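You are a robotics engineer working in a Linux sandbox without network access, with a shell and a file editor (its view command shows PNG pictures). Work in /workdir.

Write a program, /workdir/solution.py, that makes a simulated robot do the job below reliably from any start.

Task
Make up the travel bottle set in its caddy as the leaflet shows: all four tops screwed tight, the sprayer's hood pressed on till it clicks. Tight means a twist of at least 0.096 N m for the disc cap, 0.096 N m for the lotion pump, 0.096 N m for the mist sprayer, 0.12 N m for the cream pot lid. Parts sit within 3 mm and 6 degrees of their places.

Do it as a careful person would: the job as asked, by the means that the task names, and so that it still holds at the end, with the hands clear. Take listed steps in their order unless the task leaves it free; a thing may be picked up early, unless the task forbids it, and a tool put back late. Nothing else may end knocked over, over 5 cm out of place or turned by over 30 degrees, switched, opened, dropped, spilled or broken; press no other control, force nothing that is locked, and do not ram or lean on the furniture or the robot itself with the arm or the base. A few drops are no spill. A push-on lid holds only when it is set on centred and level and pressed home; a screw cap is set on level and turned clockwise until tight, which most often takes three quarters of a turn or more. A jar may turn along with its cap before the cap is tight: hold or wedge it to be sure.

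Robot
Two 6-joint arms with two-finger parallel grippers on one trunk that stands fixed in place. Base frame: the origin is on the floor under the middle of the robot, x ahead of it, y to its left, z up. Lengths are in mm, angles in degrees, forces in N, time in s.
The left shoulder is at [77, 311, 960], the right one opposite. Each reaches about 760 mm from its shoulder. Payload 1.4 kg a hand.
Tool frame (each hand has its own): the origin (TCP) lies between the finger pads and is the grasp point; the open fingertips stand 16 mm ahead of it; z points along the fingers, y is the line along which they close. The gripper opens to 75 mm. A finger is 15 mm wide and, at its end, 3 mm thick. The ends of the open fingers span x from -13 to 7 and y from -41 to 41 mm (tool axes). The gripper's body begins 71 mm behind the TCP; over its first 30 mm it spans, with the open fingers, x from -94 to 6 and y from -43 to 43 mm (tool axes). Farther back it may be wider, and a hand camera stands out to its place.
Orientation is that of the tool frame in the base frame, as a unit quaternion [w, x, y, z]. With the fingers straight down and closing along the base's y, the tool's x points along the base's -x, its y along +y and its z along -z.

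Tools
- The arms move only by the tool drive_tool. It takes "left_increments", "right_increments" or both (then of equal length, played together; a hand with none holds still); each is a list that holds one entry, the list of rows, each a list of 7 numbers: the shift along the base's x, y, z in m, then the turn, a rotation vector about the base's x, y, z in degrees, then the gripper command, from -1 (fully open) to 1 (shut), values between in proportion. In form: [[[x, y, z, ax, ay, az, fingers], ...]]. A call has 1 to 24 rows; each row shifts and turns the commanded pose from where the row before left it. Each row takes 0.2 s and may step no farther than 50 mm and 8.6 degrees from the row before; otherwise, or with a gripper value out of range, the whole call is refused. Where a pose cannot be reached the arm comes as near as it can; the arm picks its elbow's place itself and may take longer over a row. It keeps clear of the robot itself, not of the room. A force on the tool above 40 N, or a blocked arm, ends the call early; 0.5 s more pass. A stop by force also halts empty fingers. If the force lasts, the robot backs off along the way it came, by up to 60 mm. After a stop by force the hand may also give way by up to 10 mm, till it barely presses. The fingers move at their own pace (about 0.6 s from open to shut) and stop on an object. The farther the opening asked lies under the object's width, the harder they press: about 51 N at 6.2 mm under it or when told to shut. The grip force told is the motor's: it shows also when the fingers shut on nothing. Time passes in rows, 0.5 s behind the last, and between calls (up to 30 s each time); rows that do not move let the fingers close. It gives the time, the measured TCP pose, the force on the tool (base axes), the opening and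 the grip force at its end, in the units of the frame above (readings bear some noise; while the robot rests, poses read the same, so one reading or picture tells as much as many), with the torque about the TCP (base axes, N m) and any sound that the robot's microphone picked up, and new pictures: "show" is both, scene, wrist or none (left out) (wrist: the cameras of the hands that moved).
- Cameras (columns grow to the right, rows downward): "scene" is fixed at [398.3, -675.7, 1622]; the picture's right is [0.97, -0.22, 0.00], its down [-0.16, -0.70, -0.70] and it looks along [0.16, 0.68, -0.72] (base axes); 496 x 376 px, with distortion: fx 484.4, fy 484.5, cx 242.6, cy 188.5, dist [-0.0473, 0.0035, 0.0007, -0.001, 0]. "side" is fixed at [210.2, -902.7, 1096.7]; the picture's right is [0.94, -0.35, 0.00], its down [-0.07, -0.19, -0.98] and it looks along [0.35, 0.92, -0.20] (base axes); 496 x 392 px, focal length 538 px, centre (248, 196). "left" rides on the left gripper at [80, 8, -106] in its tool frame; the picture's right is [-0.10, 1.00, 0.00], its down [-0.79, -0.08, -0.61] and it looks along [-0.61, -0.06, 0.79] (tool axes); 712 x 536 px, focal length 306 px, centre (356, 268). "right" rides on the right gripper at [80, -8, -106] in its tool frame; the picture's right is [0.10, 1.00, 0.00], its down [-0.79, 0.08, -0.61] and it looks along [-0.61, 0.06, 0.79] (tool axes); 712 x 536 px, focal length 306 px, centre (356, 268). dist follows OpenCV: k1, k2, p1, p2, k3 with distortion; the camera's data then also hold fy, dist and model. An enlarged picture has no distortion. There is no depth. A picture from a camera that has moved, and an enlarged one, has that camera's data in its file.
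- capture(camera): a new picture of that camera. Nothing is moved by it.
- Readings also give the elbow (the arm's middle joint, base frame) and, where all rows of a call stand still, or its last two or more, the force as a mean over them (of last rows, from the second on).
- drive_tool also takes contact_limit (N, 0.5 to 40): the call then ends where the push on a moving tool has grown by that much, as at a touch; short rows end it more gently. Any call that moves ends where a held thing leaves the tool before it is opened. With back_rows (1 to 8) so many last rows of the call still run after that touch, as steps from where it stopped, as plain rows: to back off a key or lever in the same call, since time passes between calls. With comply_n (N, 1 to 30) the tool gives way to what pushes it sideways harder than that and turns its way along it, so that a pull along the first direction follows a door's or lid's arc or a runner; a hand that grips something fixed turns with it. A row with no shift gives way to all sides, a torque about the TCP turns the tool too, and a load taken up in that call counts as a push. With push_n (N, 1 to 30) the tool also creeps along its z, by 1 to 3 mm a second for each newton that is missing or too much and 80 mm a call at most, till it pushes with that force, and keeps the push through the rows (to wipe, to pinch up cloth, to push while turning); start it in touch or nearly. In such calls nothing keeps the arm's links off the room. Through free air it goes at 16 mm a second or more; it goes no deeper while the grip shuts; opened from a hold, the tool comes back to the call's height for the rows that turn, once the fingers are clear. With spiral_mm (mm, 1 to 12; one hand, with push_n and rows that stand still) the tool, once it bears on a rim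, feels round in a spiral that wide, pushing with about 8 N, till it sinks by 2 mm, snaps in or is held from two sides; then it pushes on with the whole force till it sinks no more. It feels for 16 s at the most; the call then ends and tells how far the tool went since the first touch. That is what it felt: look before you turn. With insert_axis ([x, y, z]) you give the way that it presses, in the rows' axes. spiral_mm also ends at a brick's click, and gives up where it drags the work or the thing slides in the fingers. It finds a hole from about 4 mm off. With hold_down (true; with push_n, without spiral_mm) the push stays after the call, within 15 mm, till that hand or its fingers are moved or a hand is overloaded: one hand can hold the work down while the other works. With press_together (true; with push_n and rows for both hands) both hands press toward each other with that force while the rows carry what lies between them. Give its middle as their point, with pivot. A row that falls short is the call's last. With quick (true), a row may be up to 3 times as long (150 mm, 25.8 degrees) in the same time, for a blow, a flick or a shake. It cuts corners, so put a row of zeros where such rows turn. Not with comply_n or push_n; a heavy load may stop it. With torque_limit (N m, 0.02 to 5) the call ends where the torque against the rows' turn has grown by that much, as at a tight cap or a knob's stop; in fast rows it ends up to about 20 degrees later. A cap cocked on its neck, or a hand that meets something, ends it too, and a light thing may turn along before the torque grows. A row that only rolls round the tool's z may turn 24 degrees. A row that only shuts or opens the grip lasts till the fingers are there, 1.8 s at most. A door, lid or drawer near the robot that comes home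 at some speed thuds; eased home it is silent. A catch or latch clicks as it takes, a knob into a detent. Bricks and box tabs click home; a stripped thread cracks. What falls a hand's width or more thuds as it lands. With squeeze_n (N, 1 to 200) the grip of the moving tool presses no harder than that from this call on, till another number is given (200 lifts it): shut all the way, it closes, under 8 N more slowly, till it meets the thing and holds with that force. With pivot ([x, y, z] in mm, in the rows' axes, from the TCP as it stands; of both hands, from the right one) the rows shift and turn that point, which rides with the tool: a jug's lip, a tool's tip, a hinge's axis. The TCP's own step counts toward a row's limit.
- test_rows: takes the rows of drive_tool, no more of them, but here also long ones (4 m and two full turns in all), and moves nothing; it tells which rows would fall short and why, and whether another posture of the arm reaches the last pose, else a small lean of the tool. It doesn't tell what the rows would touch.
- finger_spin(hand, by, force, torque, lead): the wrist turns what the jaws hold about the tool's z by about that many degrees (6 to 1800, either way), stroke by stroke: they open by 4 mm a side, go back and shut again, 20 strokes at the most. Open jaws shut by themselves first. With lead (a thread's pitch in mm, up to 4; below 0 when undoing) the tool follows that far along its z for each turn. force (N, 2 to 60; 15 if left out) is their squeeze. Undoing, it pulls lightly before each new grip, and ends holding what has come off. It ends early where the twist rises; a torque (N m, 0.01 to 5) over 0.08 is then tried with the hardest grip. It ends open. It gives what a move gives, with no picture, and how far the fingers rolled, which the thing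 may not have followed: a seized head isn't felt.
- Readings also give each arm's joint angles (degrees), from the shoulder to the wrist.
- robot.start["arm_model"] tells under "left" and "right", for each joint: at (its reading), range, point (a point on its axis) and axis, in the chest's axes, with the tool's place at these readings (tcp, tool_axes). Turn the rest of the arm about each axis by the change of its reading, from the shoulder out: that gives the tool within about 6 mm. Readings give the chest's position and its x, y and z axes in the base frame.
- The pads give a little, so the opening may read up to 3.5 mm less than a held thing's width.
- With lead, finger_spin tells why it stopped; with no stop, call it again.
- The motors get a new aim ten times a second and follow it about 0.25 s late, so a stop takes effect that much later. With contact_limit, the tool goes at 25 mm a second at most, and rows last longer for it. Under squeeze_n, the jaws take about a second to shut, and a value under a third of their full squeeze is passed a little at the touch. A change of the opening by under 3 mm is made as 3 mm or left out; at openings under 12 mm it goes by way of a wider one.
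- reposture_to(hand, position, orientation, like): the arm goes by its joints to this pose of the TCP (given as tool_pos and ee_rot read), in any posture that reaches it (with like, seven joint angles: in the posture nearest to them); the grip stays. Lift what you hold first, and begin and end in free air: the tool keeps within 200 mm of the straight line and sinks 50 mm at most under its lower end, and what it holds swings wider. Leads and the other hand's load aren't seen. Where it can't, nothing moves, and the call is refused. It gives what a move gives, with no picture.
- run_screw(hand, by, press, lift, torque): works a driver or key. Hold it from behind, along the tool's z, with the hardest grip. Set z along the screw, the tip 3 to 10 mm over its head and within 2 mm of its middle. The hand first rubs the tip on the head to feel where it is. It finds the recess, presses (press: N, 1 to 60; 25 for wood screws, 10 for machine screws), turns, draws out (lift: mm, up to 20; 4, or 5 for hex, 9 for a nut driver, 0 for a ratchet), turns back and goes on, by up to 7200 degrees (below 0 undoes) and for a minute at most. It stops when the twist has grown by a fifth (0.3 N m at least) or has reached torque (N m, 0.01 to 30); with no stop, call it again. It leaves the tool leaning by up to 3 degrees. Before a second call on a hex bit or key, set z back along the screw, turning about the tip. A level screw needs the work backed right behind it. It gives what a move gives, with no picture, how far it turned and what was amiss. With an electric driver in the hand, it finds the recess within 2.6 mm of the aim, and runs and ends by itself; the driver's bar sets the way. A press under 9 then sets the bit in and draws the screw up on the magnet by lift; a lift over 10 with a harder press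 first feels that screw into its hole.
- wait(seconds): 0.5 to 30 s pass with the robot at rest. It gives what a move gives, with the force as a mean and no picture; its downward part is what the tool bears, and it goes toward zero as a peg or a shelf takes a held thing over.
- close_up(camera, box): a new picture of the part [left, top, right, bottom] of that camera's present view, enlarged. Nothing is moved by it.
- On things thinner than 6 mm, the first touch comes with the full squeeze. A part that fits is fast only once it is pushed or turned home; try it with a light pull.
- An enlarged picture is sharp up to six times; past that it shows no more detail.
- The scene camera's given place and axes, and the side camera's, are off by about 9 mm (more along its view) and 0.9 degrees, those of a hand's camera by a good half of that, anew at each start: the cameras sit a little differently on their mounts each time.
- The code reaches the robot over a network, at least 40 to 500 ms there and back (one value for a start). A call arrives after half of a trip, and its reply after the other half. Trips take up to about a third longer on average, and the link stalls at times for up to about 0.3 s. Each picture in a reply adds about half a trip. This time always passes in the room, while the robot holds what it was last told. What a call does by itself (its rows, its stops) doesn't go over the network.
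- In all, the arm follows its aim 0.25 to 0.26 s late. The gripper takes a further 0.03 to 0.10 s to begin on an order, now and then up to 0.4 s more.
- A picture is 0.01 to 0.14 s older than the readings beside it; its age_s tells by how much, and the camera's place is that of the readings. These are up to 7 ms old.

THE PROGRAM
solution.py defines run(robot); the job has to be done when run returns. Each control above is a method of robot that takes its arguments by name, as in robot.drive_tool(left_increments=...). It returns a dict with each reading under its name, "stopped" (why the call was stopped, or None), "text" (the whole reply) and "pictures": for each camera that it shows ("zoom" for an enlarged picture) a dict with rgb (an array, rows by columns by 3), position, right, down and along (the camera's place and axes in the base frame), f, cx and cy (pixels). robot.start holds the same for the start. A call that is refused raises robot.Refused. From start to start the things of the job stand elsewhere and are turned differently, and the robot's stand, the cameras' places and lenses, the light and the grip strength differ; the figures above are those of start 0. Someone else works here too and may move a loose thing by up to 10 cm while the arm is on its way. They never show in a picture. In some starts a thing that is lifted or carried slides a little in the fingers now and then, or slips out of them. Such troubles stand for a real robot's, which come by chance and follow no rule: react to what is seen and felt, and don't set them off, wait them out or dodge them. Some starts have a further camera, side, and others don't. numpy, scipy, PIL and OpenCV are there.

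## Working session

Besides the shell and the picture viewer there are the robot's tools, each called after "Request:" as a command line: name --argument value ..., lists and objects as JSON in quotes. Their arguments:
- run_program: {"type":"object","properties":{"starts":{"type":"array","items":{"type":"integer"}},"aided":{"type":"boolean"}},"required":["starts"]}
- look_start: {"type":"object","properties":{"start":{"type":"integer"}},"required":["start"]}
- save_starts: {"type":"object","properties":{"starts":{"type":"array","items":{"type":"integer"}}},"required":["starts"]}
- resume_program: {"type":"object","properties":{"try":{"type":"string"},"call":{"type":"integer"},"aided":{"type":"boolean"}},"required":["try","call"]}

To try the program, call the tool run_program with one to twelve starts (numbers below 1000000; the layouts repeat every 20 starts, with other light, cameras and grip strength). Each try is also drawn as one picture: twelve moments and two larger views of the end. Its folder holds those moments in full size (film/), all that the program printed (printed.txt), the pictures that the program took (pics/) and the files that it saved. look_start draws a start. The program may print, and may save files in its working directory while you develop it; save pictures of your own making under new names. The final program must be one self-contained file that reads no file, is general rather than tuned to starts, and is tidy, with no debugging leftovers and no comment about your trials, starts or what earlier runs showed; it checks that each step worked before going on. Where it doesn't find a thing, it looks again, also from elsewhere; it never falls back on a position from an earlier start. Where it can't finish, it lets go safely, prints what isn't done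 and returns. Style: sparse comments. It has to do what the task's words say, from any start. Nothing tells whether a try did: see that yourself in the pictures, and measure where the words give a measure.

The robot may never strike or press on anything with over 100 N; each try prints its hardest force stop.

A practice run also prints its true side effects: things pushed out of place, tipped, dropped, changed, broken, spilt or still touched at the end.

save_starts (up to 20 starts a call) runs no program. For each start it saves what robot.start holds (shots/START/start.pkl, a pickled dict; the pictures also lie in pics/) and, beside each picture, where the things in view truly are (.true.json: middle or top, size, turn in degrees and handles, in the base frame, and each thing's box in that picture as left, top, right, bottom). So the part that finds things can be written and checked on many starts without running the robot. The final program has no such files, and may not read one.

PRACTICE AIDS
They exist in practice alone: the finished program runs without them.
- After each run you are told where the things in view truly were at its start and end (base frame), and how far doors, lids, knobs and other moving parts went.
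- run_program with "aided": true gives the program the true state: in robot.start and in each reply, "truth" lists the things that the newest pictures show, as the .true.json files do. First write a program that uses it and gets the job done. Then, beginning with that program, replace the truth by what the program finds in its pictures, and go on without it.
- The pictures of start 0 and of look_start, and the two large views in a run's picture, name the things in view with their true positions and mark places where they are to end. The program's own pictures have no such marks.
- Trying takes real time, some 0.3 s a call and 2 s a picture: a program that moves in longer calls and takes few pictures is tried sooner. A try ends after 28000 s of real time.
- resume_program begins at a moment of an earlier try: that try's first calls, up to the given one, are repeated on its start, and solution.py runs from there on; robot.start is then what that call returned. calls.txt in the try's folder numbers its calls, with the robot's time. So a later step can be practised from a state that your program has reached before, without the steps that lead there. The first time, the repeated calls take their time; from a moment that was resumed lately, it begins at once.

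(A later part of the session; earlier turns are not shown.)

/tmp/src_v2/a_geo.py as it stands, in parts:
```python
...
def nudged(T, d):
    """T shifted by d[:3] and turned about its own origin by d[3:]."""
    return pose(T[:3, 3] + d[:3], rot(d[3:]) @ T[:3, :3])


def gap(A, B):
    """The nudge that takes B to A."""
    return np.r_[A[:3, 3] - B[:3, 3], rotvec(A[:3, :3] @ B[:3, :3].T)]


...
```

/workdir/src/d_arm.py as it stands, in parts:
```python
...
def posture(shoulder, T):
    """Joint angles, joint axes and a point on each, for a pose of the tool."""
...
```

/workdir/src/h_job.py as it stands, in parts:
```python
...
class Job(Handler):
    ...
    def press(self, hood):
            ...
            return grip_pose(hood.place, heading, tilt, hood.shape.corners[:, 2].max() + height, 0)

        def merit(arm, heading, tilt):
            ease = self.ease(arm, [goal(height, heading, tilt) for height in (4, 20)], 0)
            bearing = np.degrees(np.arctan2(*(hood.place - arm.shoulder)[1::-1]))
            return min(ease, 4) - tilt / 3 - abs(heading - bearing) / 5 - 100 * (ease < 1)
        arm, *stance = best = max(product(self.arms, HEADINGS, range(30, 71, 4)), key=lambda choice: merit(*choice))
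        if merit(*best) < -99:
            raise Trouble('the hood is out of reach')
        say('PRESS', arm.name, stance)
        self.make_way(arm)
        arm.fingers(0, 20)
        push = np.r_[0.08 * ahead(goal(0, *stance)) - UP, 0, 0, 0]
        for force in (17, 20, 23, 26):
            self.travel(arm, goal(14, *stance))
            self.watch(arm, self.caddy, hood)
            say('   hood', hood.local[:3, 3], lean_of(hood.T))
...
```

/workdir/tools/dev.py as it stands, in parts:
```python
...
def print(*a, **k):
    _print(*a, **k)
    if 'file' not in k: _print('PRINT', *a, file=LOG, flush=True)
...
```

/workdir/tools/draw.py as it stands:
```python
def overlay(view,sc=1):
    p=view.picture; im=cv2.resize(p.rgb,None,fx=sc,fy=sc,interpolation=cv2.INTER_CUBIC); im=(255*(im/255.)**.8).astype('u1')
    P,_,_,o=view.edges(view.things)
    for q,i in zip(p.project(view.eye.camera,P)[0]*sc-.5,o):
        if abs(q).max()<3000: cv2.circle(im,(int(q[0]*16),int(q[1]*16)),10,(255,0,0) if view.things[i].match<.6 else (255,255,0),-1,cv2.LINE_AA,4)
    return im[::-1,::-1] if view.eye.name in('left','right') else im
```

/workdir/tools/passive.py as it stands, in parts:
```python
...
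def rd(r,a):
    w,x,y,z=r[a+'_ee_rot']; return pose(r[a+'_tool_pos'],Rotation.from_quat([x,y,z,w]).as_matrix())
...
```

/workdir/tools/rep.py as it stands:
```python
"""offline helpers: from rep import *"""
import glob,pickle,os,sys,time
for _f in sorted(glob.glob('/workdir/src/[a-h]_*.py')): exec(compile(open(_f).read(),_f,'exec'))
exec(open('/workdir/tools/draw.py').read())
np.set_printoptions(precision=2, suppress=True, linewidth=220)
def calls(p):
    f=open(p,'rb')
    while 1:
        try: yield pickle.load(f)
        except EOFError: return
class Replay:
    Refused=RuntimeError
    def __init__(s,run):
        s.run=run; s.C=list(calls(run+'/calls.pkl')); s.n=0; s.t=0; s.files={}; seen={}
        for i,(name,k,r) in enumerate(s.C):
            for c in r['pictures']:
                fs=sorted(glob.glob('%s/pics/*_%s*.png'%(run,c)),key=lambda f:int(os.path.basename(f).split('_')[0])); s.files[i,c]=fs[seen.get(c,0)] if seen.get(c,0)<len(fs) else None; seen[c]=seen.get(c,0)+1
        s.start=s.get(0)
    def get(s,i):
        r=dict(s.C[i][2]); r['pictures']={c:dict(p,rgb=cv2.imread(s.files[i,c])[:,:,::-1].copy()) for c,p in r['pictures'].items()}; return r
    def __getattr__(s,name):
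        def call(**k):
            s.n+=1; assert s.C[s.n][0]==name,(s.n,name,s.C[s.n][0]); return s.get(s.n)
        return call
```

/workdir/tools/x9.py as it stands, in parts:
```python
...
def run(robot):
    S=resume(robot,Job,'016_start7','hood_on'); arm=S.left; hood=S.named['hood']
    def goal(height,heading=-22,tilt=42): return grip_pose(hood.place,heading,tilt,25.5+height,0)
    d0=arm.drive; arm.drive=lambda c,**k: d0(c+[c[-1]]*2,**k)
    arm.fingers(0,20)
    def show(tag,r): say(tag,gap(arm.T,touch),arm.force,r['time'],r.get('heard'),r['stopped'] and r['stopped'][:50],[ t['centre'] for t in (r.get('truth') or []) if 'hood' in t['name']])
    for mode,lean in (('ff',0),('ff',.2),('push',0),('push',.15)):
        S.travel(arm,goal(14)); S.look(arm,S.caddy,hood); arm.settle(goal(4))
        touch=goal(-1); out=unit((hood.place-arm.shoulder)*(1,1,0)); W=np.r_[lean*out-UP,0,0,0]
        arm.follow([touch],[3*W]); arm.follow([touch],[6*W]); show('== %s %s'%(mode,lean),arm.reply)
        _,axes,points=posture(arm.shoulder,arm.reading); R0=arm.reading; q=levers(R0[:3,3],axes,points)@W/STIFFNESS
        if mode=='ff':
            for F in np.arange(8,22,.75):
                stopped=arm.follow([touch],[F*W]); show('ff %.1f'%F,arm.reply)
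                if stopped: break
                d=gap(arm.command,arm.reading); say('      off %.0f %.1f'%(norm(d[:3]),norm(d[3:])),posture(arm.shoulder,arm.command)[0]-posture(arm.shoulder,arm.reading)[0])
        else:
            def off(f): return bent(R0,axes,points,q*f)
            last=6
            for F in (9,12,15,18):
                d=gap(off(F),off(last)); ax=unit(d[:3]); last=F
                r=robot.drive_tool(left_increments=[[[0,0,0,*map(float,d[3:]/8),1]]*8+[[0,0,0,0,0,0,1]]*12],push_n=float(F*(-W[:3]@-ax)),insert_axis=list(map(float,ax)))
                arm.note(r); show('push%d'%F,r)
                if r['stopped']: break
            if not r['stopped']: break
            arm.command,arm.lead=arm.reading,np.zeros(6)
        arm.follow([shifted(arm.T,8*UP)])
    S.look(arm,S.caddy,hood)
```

View /tmp/m.png

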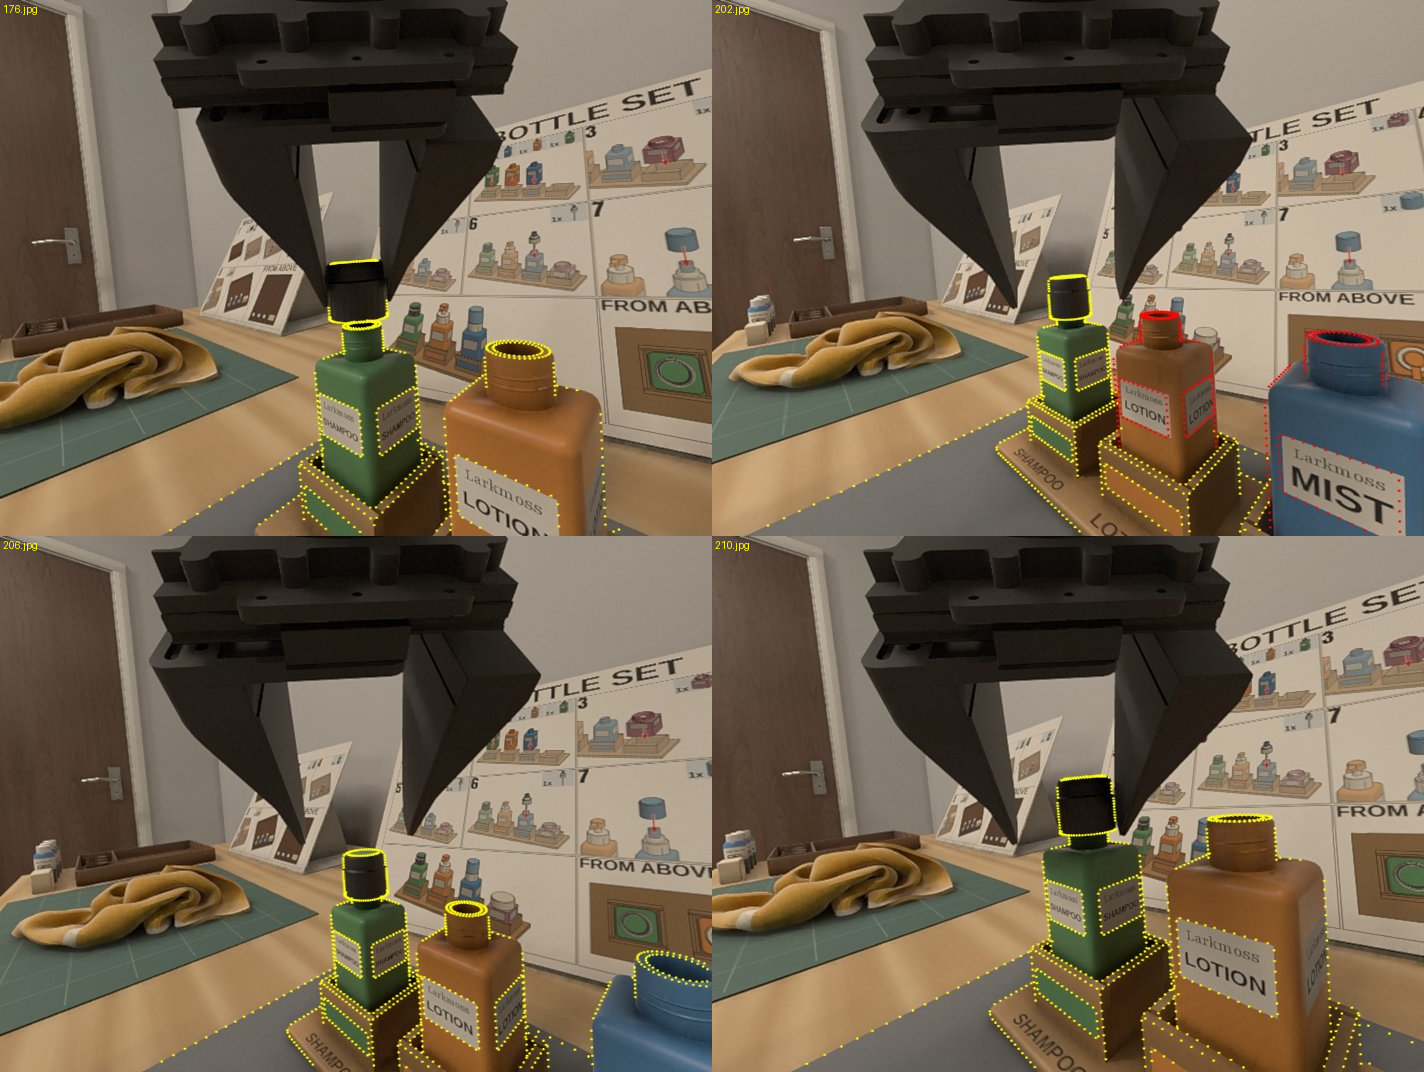

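```bash
cd /workdir && python - <<'E'
import sys; sys.path.insert(0,'tools')
from rep import *
C=list(calls('runs/021_start1/calls.pkl'))
for i in range(197,216):
    n,k,r=C[i]
    if n!='capture': print(i,n,len(k.get('left_increments',[[]])[0]),r['left_tool_pos'],r['left_contact_force'],r['left_joint angles'],r['left_elbow'],r['right_tool_pos'],r['text'][r['text'].find('chest axes'):][66:300].replace('\n','; '))
for s in (0,2,5,6,8):
    C=list(calls('runs/021_start%d/calls.pkl'%s))
    for i,(n,k,r) in enumerate(C):
        if 'out of reach' in r.get('text',''): print(s,i,r['left_tool_pos'],r['left_joint angles'],r['text'][r['text'].find('out of reach'):][45:160].replace('\n','; '))
E
cat runs/021_start1/printed.txt | tail -12
```

```text
197 drive_tool 8 [629.7, 268.0, 881.6] [1.6, 0.0, 0.0] [-7.1, 63.5, 0.0, 38.3, 58.1, 40.1, -61.5] [314.0, 332.0, 1078.1] [389.0, -381.9, 978.4] 
199 drive_tool 3 [629.7, 268.0, 881.6] [1.6, 0.1, -0.1] [-7.1, 63.5, 0.0, 38.3, 58.1, 40.1, -61.5] [314.0, 332.0, 1078.1] [389.0, -381.9, 978.4] 
200 drive_tool 24 [594.5, 144.5, 879.1] [-2.9, 0.9, -1.6] [24.8, 45.4, 0.0, 73.3, 29.0, 131.8, 57.2] [248.9, 213.0, 1145.0] [389.0, -382.0, 978.4] 
201 drive_tool 8 [618.3, 157.6, 872.5] [-0.3, -0.6, -1.2] [23.5, 63.4, 0.0, 39.2, 58.4, 136.9, 75.2] [294.9, 198.0, 1078.1] [389.0, -381.9, 978.4] 
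203 drive_tool 4 [625.6, 166.8, 894.4] [-4.0, 2.4, -0.4] [22.4, 65.5, 0.0, 30.3, 64.1, 136.8, 73.7] [300.9, 201.1, 1069.1] [389.0, -381.9, 978.4] 
205 wait 0 [626.9, 166.1, 897.0] [-3.1, 0.8, -1.0] [22.4, 65.5, 0.0, 29.8, 64.1, 136.8, 73.7] [300.9, 201.1, 1069.1] [389.0, -381.9, 978.4] 
207 drive_tool 8 [659.6, 198.2, 864.8] [-4.9, 0.9, -0.8] [18.1, 72.2, 0.0, 24.8, 57.4, 135.4, 67.3] [317.9, 215.2, 1041.0] [389.0, -382.0, 978.4] 
209 wait 0 [654.6, 199.3, 856.4] [-6.6, 2.8, -0.2] [18.2, 72.1, 0.0, 26.4, 57.5, 135.4, 67.4] [317.9, 215.2, 1041.0] [389.0, -381.9, 978.4] 
211 drive_tool 4 [653.2, 200.9, 850.8] [5.4, -3.1, 0.3] [18.5, 72.1, 0.0, 28.1, 56.4, 137.3, 68.3] [316.9, 214.1, 1041.0] [389.0, -382.1, 978.4] ops so far: 1, the hardest at 40 N; stopped in row 3 (left hand): the force on the tool passed its limit at 40 N (the readings are from after the stop); the commanded pose is now the measured one
212 drive_tool 3 [655.1, 199.8, 861.7] [-1.4, 0.8, -0.3] [18.6, 71.8, 0.0, 26.5, 57.5, 137.3, 68.3] [317.1, 214.0, 1041.9] [389.0, -382.1, 978.4] ops so far: 1, the hardest at 40 N
213 drive_tool 8 [605.2, 174.9, 863.7] [-27.6, 14.2, -6.2] [22.7, 68.8, 0.0, 29.8, 69.3, 138.0, 73.9] [305.0, 197.0, 1055.0] [389.0, -382.1, 978.3] ops so far: 1, the hardest at 40 N
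214 drive_tool 3 [578.1, 186.6, 828.3] [4.7, -2.9, -0.6] [22.5, 68.7, 0.0, 37.3, 69.5, 137.3, 72.9] [306.1, 198.0, 1056.0] [388.9, -382.2, 978.3] ops so far: 1, the hardest at 40 N
215 drive_tool 0 [577.9, 187.4, 827.6] [2.8, -2.2, -0.1] [22.4, 68.7, 0.0, 37.3, 69.6, 137.3, 72.9] [306.1, 198.0, 1056.0] [389.7, -382.2, 978.9] ops so far: 1, the hardest at 40 N
6 673 [264.5, 354.9, 1004.0] [-33.0, -66.0, 0.0, 151.7, 31.6, 62.5, -17.1] n: row 5 (row 5: the arm would meet the robot's body; short by 14.0 mm and 1.0 degrees); right_tool_pos: [365.2, -38
8 859 [372.3, 400.1, 979.3] [-27.9, -26.0, 0.0, 143.8, 4.0, 64.9, -18.6] n: row 4 (row 4: the arm would meet the robot's body; short by 18.0 mm and 0.0 degrees); right joints allow a turn a
Stopped: no clear way for the left arm.
The left hand is not clear: no clear way for the left arm.
Not done: disc, pump, sprayer, hood, lid.
```

View /workdir/runs/021_start1/film.png

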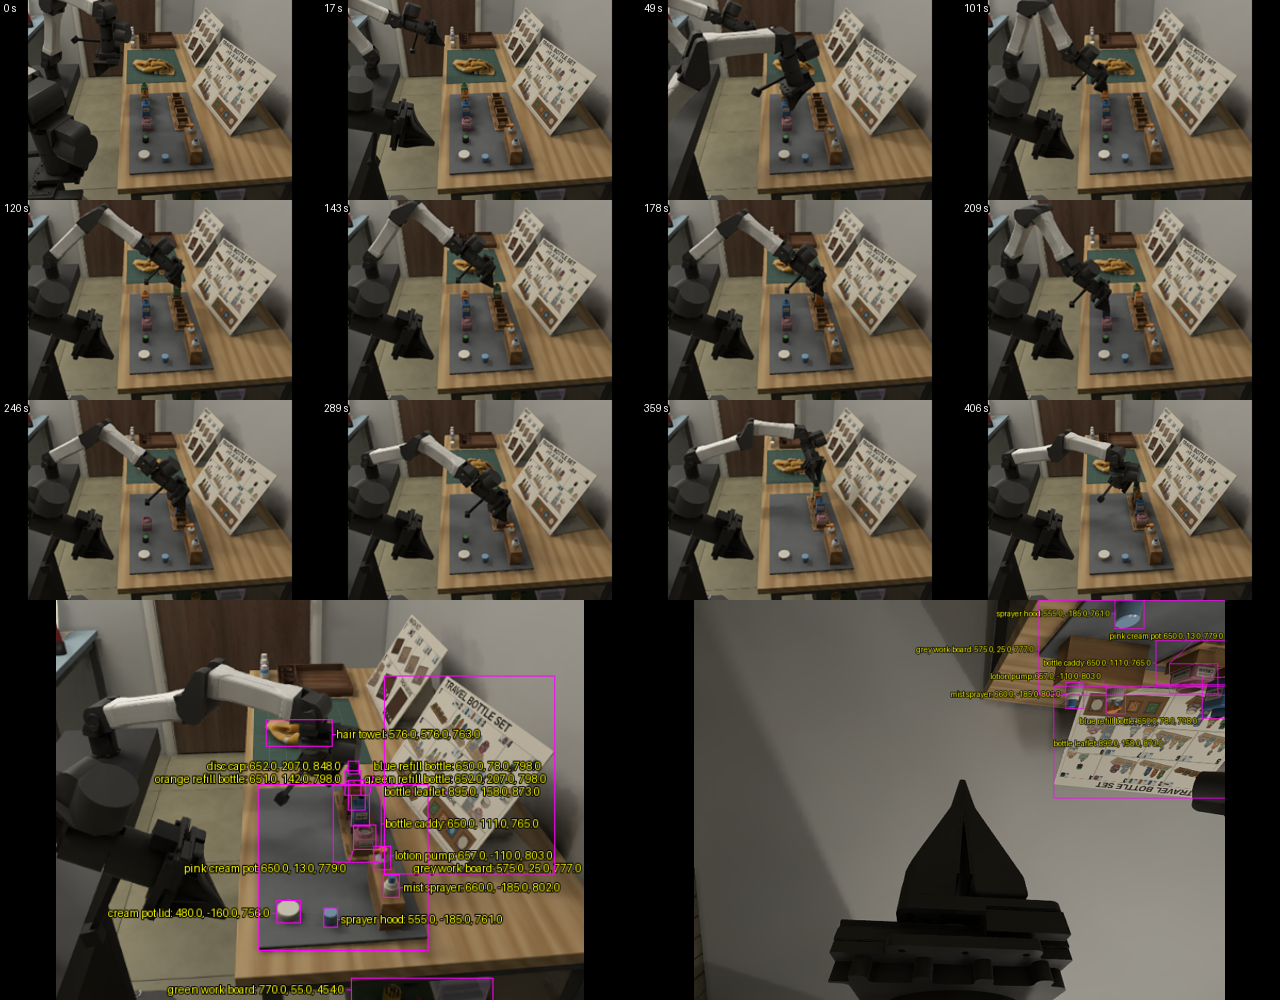

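```bash
cd /workdir && cat > tools/cmd.py <<'E'
import sys; sys.path.insert(0,'/workdir/tools')
from passive import *
def track(run,a):
    C=list(calls('/workdir/runs/%s/calls.pkl'%run)); cmd=rd(C[0][2],a); sh=np.array(C[0][2]['chest position'])+(60,300*(1 if a=='left' else -1),0)
    for i,(n,k,r) in enumerate(C):
        if n=='drive_tool' and a+'_increments' in k:
            for row in k[a+'_increments'][0]: cmd=nudged(cmd,np.array(row[:6])*(1000,1000,1000,1,1,1))
            yield i,cmd,rd(r,a),sh,r
            if r['stopped'] or 'out of reach' in r['text']: cmd=rd(r,a)
if __name__=='__main__':
    for i,c,m,sh,r in track(sys.argv[1],sys.argv[2]):
        if int(sys.argv[3])<=i<=int(sys.argv[4]): print(i,gap(c,m),'cmd',posture(sh,c)[0].round(1),'lag',(posture(sh,c)[0]-posture(sh,m)[0]).round(1),r[sys.argv[2]+'_contact_force'])
E
python tools/cmd.py 021_start1 left 170 215; grep -n SWING runs/021_start5/log.txt | head -1; python tools/cmd.py 021_start5 left 205 222
```

```text
171 [ 1.7   0.05  5.68 -0.11 -0.6   0.19] cmd [-17.7  62.1  40.2  48.5  44.3 -62.6] lag [ 0.  -0.  -1.   0.6  0.1 -0.2] [3.1, -1.2, 0.1]
172 [ 1.4   0.05  5.88 -0.21 -0.52  0.3 ] cmd [-17.7  62.1  40.2  48.5  44.3 -62.6] lag [ 0.   0.1 -1.3  0.9  0.1 -0.4] [0.4, -1.2, 0.0]
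174 [-1.32 -0.75 -3.8   0.02  0.74 -0.28] cmd [-17.7  64.5  38.9  48.6  43.9 -62.1] lag [-0.   0.5 -0.3  0.5 -0.3  0.2] [-1.5, 0.4, -0.7]
175 [ 1.1  -3.09  6.42 -0.26 -0.57 -0.31] cmd [-17.9  63.4  39.1  48.2  43.8 -62. ] lag [-0.2 -0.3 -0.6  0.3 -0.1  0.1] [1.0, -0.4, -0.8]
177 [-1.26 -1.82 -2.94  0.    0.47 -0.02] cmd [-17.9  64.8  38.6  48.6  43.9 -62.5] lag [-0.2  0.6 -0.7  0.8 -0.  -0.3] [-2.2, 1.4, -0.1]
178 [-1.12 -1.89  1.56 -0.11  0.08  0.05] cmd [-18.   64.8  39.5  47.5  43.9 -62.6] lag [-0.2  0.  -0.5  0.8  0.  -0.4] [1.4, -1.3, 1.6]
179 [ 1.16 -1.86  4.92 -0.34 -0.67  0.1 ] cmd [-18.   63.9  40.4  46.6  44.  -62.6] lag [-0.1 -0.3 -0.4  0.2  0.  -0.4] [-2.0, 0.4, -1.2]
180 [-0.55 -1.03 -4.88 -0.11 -0.03  0.08] cmd [-18.   64.8  41.1  45.7  43.9 -62.6] lag [-0.1  0.   1.  -0.9  0.  -0.3] [-2.4, 1.2, 1.9]
181 [ 0.52 -1.68 -0.62 -0.57 -0.78  0.13] cmd [-17.9  64.1  41.8  44.9  44.  -62.6] lag [-0.1 -0.8  1.9 -1.7 -0.2 -0.5] [1.5, -0.8, 1.1]
182 [ -8.45  -2.09 -12.92  -0.56   2.65  -0.78] cmd [-17.9  65.1  41.3  47.9  42.5 -62.4] lag [-0.1  0.1  1.6  0.7 -1.5  0. ] [-5.2, 2.0, 1.5]
183 [-14.15  -0.14 -23.97  -0.48   4.65  -1.12] cmd [-17.8  65.8  41.9  48.4  41.8 -62.1] lag [ 0.1  0.4  2.7  0.9 -2.2  0.4] [2.8, -0.9, 4.7]
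184 [ 1.73 -0.44  1.28 -0.26 -0.32 -0.08] cmd [-18.   65.   38.6  47.8  43.9 -62.5] lag [ 0.1  0.1 -0.5 -0.1 -0.2  0.1] [-2.4, 1.1, -1.4]
185 [-4.34 -0.15 -4.58 -0.24  1.5  -0.54] cmd [-17.7  62.2  45.3  43.7  41.8 -59. ] lag [ 0.1 -0.   0.4  0.8 -0.9  0.3] [5.0, -1.7, 1.8]
186 [-3.61  0.03 -4.52 -0.65  1.67 -0.88] cmd [-17.4  59.8  50.5  38.9  40.6 -55.7] lag [ 0.3 -0.   0.2  0.8 -1.6  0.5] [3.3, -1.2, 2.4]
187 [-4.33 -0.1  -5.51 -0.14  1.55 -0.99] cmd [-15.6  50.4  69.9  18.3  31.2 -38.3] lag [ 0.2 -0.   0.5  0.7 -1.2  0.6] [0.6, -0.4, 1.9]
188 [-5.19 -0.27 -6.63 -0.04  1.57 -0.64] cmd [-13.1  45.7  80.1   6.5  19.3 -24. ] lag [ 0.1  0.1  0.4  0.9 -0.8  0.2] [1.1, 0.0, 0.7]
189 [-5.89  0.38 -7.11  0.26  1.35 -0.49] cmd [-10.1  43.5  84.8   0.9   6.  -11.7] lag [ 0.  -0.   0.8  0.5 -0.4  0.3] [0.8, 1.0, 1.3]
190 [ -7.53  -0.33 -15.98   0.57   2.56  -0.4 ] cmd [-6.9 44.4 85.   0.9 -7.8  0. ] lag [-0.1  1.1  0.2  1.4 -0.   0.4] [-2.5, 0.1, 1.3]
191 [ -6.99   0.56 -14.97   0.43   2.44  -0.2 ] cmd [ -3.9  46.3  80.9   5.7 -21.2  12.2] lag [-0.   1.   0.2  1.4  0.1  0.3] [-1.5, -0.1, 1.6]
192 [ -5.7    0.59 -13.7    0.38   2.37  -0.17] cmd [ -1.3  50.7  71.5  16.6 -33.3  26.3] lag [-0.   1.3 -0.5  1.8  0.1  0.4] [-1.4, 0.9, 2.0]
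193 [ -5.04   1.29 -12.55   0.25   1.9   -0.05] cmd [  0.5  59.3  53.6  36.  -43.   43.4] lag [ 0.1  1.1 -0.   1.   0.2  0.3] [-1.7, -1.0, 1.6]
194 [ -5.01   1.25 -11.69   0.74   2.24   0.37] cmd [  1.2  67.5  36.8  51.4 -46.7  53.5] lag [-0.1  1.2 -0.6  1.6  0.9 -0.1] [-4.7, -0.3, 0.3]
195 [-2.26  1.13 -3.6   0.12  0.46  0.1 ] cmd [  1.3  66.9  36.8  50.5 -47.7  53.6] lag [ 0.1 -0.4  1.5 -0.5  0.1  0.1] [-3.1, -1.2, 1.7]
196 [-2.36 -0.67 -4.    0.08  0.49 -0.03] cmd [  1.3  66.9  36.8  50.5 -47.7  53.6] lag [-0.1 -0.4  1.5 -0.6  0.1 -0. ] [0.9, 0.9, 0.3]
197 [-1.2  -1.02  4.35 -0.01 -0.52 -0.13] cmd [  7.   61.9  40.5  56.7 -50.   61.5] lag [-0.1 -1.4  1.8 -0.9 -0.1  0. ] [1.6, 0.0, 0.0]
199 [-1.2  -1.02  4.35 -0.01 -0.52 -0.13] cmd [  7.   61.9  40.5  56.7 -50.   61.5] lag [-0.1 -1.4  1.8 -0.9 -0.1  0. ] [1.6, 0.1, -0.1]
200 [ 1.04 -2.14 -1.62  0.3   0.41  0.04] cmd [-25.   46.4  71.8  30.1  42.  -57.4] lag [-0.2  1.  -1.6  1.2  0.2 -0.2] [-2.9, 0.9, -1.6]
201 [-0.3   0.26  1.08  0.09  0.03 -0.2 ] cmd [-23.5  63.2  39.5  58.2  46.9 -74.9] lag [ 0.  -0.4  0.5 -0.3 -0.   0.3] [-0.3, -0.6, -1.2]
203 [ 2.39  0.89  1.35 -0.08  0.18 -0.3 ] cmd [-22.1  67.   27.2  65.3  46.5 -72.9] lag [ 0.2  1.3 -2.9  1.2 -0.3  0.7] [-4.0, 2.4, -0.4]
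207 [-1.12  1.45 -1.91  0.27  0.88 -0.06] cmd [-17.9  74.1  21.2  59.8  45.2 -67. ] lag [ 0.1  1.9 -3.7  2.6 -0.1  0.2] [-4.9, 0.9, -0.8]
211 [12.74 -2.86 22.87 -2.18 -1.2  -0.91] cmd [-17.9  76.8  13.8  63.4  45.1 -67.2] lag [  0.6   4.8 -14.7   7.3  -2.2   1. ] [5.4, -3.1, 0.3]
212 [-1.93  0.29 -7.15  0.31  0.58 -0.12] cmd [-18.6  71.6  28.5  56.3  47.4 -68.1] lag [-0.1 -0.4  2.3 -1.4  0.1  0.2] [-1.4, 0.8, -0.3]
213 [ 22.17 -11.39  30.52  -2.1   -7.17   0.45] cmd [-23.1  73.3  15.4  72.3  49.  -74.7] lag [ -0.4   4.5 -14.5   3.2   1.1  -1. ] [-27.6, 14.2, -6.2]
214 [ 25.81 -12.6   34.99  -2.37  -7.86   0.39] cmd [-22.9  68.9  29.8  69.4  48.2 -73.8] lag [-0.4  0.1 -7.3 -0.2  1.  -1. ] [4.7, -2.9, -0.6]
199:SWING left 50 -64 48
205 [-0.33 -1.44  1.92 -0.53 -0.44 -0.47] cmd [-17.7  59.4  47.8  39.7  40.6 -47.4] lag [-0.  -1.1  1.8 -1.5 -0.6  0.2] [0.7, -0.9, -0.6]
207 [-0.45 -1.52  0.85 -0.46 -0.31 -0.4 ] cmd [-17.7  59.5  47.9  39.5  40.6 -47.4] lag [-0.  -0.9  1.5 -1.2 -0.5  0.2] [0.5, -0.8, 1.0]
208 [ 0.03 -1.4   3.34 -0.12 -0.17 -0.03] cmd [-17.6  59.4  48.6  39.   40.4 -47.3] lag [-0.1 -0.2 -0.4  0.5 -0.  -0.1] [2.2, -1.3, 0.0]
209 [-1.42 -0.5  -4.93  0.16  0.38  0.07] cmd [-17.7  60.7  48.6  39.1  41.  -47.7] lag [-0.1  0.3  0.3 -0.1  0.1 -0.2] [0.2, 0.9, -0.2]
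210 [-1.31 -1.1  -3.95 -0.02  0.14 -0.25] cmd [-17.7  60.9  49.3  38.   40.9 -47.5] lag [-0.1 -0.2  1.2 -1.  -0.1  0.1] [0.0, 0.1, 1.3]
211 [ 0.38 -2.17  0.73 -0.49 -0.43 -0.18] cmd [-17.7  60.1  49.9  37.3  40.6 -47.4] lag [-0.1 -0.4  0.7 -0.8 -0.3 -0.1] [0.1, -1.0, 1.2]
212 [ -1.19  -1.49 -11.58  -0.32   0.53  -0.18] cmd [-17.7  61.2  50.5  36.5  40.6 -47.6] lag [-0.   0.7  1.  -1.2 -0.5 -0.2] [-1.0, -0.8, 3.3]
213 [-11.02  -0.62 -24.24  -0.14   3.94  -0.8 ] cmd [-17.6  62.   50.4  39.2  39.4 -47.5] lag [ 0.   1.5  1.   1.2 -1.5  0. ] [0.4, -0.7, 2.6]
214 [-16.23  -0.59 -32.55  -0.14   5.8   -1.1 ] cmd [-17.5  62.5  50.9  39.9  38.8 -47.4] lag [ 0.   2.2  0.7  2.5 -2.2  0.1] [1.4, -0.8, 6.5]
215 [-0.83  0.42 -4.6  -0.29  0.51 -0.16] cmd [-17.6  60.5  50.3  37.3  40.8 -47.5] lag [ 0.1  0.2  0.3 -0.2 -0.5  0. ] [-0.6, 1.1, 0.0]
216 [ -6.36   0.8  -10.3   -0.37   2.28  -0.79] cmd [-17.3  58.6  54.9  34.3  38.9 -44.4] lag [ 0.2  0.2  1.   0.7 -1.4  0.4] [1.3, -0.6, 0.6]
217 [ -6.4    1.05 -10.45  -0.28   2.25  -0.84] cmd [-17.   56.8  58.5  30.5  37.4 -41.5] lag [ 0.2  0.2  1.   0.6 -1.4  0.5] [0.7, 0.1, 2.6]
218 [ -7.62   1.05 -11.43   0.06   2.42  -0.63] cmd [-14.9  49.7  73.5  14.2  26.9 -25.6] lag [ 0.1  0.4  0.7  1.2 -0.9  0.2] [1.5, -0.5, 2.4]
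219 [ -8.97   1.25 -12.33   0.18   2.48  -0.52] cmd [-12.3  46.2  81.2   5.3  14.4 -12.3] lag [ 0.1  0.3  0.9  1.2 -0.7  0.2] [-0.3, -0.1, 3.0]
220 [ -9.3    1.83 -13.08   0.08   2.44  -0.55] cmd [-9.2 44.9 84.   2.1  1.  -0.3] lag [ 0.2  0.3  1.1  1.  -0.8  0.3] [-0.9, -1.1, 2.0]
221 [-10.5    1.68 -21.77   0.33   3.58  -0.42] cmd [ -6.2  46.7  82.2   4.2 -12.5  11.5] lag [ 0.2  1.5  0.3  1.8 -0.5  0.3] [-1.3, -0.9, 1.7]
222 [-10.16   1.58 -20.7    0.31   3.34  -0.09] cmd [ -3.4  49.7  75.8  11.6 -25.3  24.4] lag [ 0.1  1.4  0.5  1.6 -0.   0.2] [-1.7, 0.0, 1.0]
```

```bash
cd /workdir && wc -l src/*.py tools/*
```

```text
    239 src/a_geo.py
    156 src/b_models.py
    405 src/c_vision.py
    209 src/d_arm.py
    148 src/e_scene.py
    157 src/f_motion.py
    328 src/g_handle.py
    212 src/h_job.py
     65 tools/D.pkl
     33 tools/base0.py
     24 tools/bench.py
     92 tools/boot.py
      3 tools/build.sh
     12 tools/cmd.py
   7752 tools/cols.pkl
     22 tools/cols.py
     63 tools/dev.py
     91 tools/dims.pkl
     45 tools/dims.py
     96 tools/dims2.pkl
      7 tools/dims2.py
      6 tools/draw.py
     49 tools/errm.py
     20 tools/fik.py
     28 tools/fing.pkl
     27 tools/fing0.py
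     35 tools/fing1.py
     29 tools/fit0.py
     22 tools/fit6.py
    529 tools/fit6_0.pkl
    538 tools/fit6_1.pkl
    538 tools/fit6_15.pkl
    534 tools/fit6_16.pkl
    544 tools/fit6_2.pkl
    538 tools/fit6_5.pkl
    536 tools/fit6_8.pkl
    552 tools/fit6_9.pkl
      1 tools/full.py
     34 tools/kin.py
     27 tools/lag.py
     29 tools/lag2.py
     15 tools/mkframes.py
     14 tools/mont.py
     17 tools/mounts.pkl
     38 tools/passive.py
     24 tools/rep.py
     50 tools/shapes_p.py
      7 tools/showdims.py
      3 tools/sm.sh
     30 tools/t_boot.py
     32 tools/x1.py
     16 tools/x10.py
     26 tools/x2.py
     18 tools/x3.py
     33 tools/x4.py
     29 tools/x5.py
     25 tools/x6.py
     26 tools/x7.py
      9 tools/x8.py
     29 tools/x9.py
  15216 total
```

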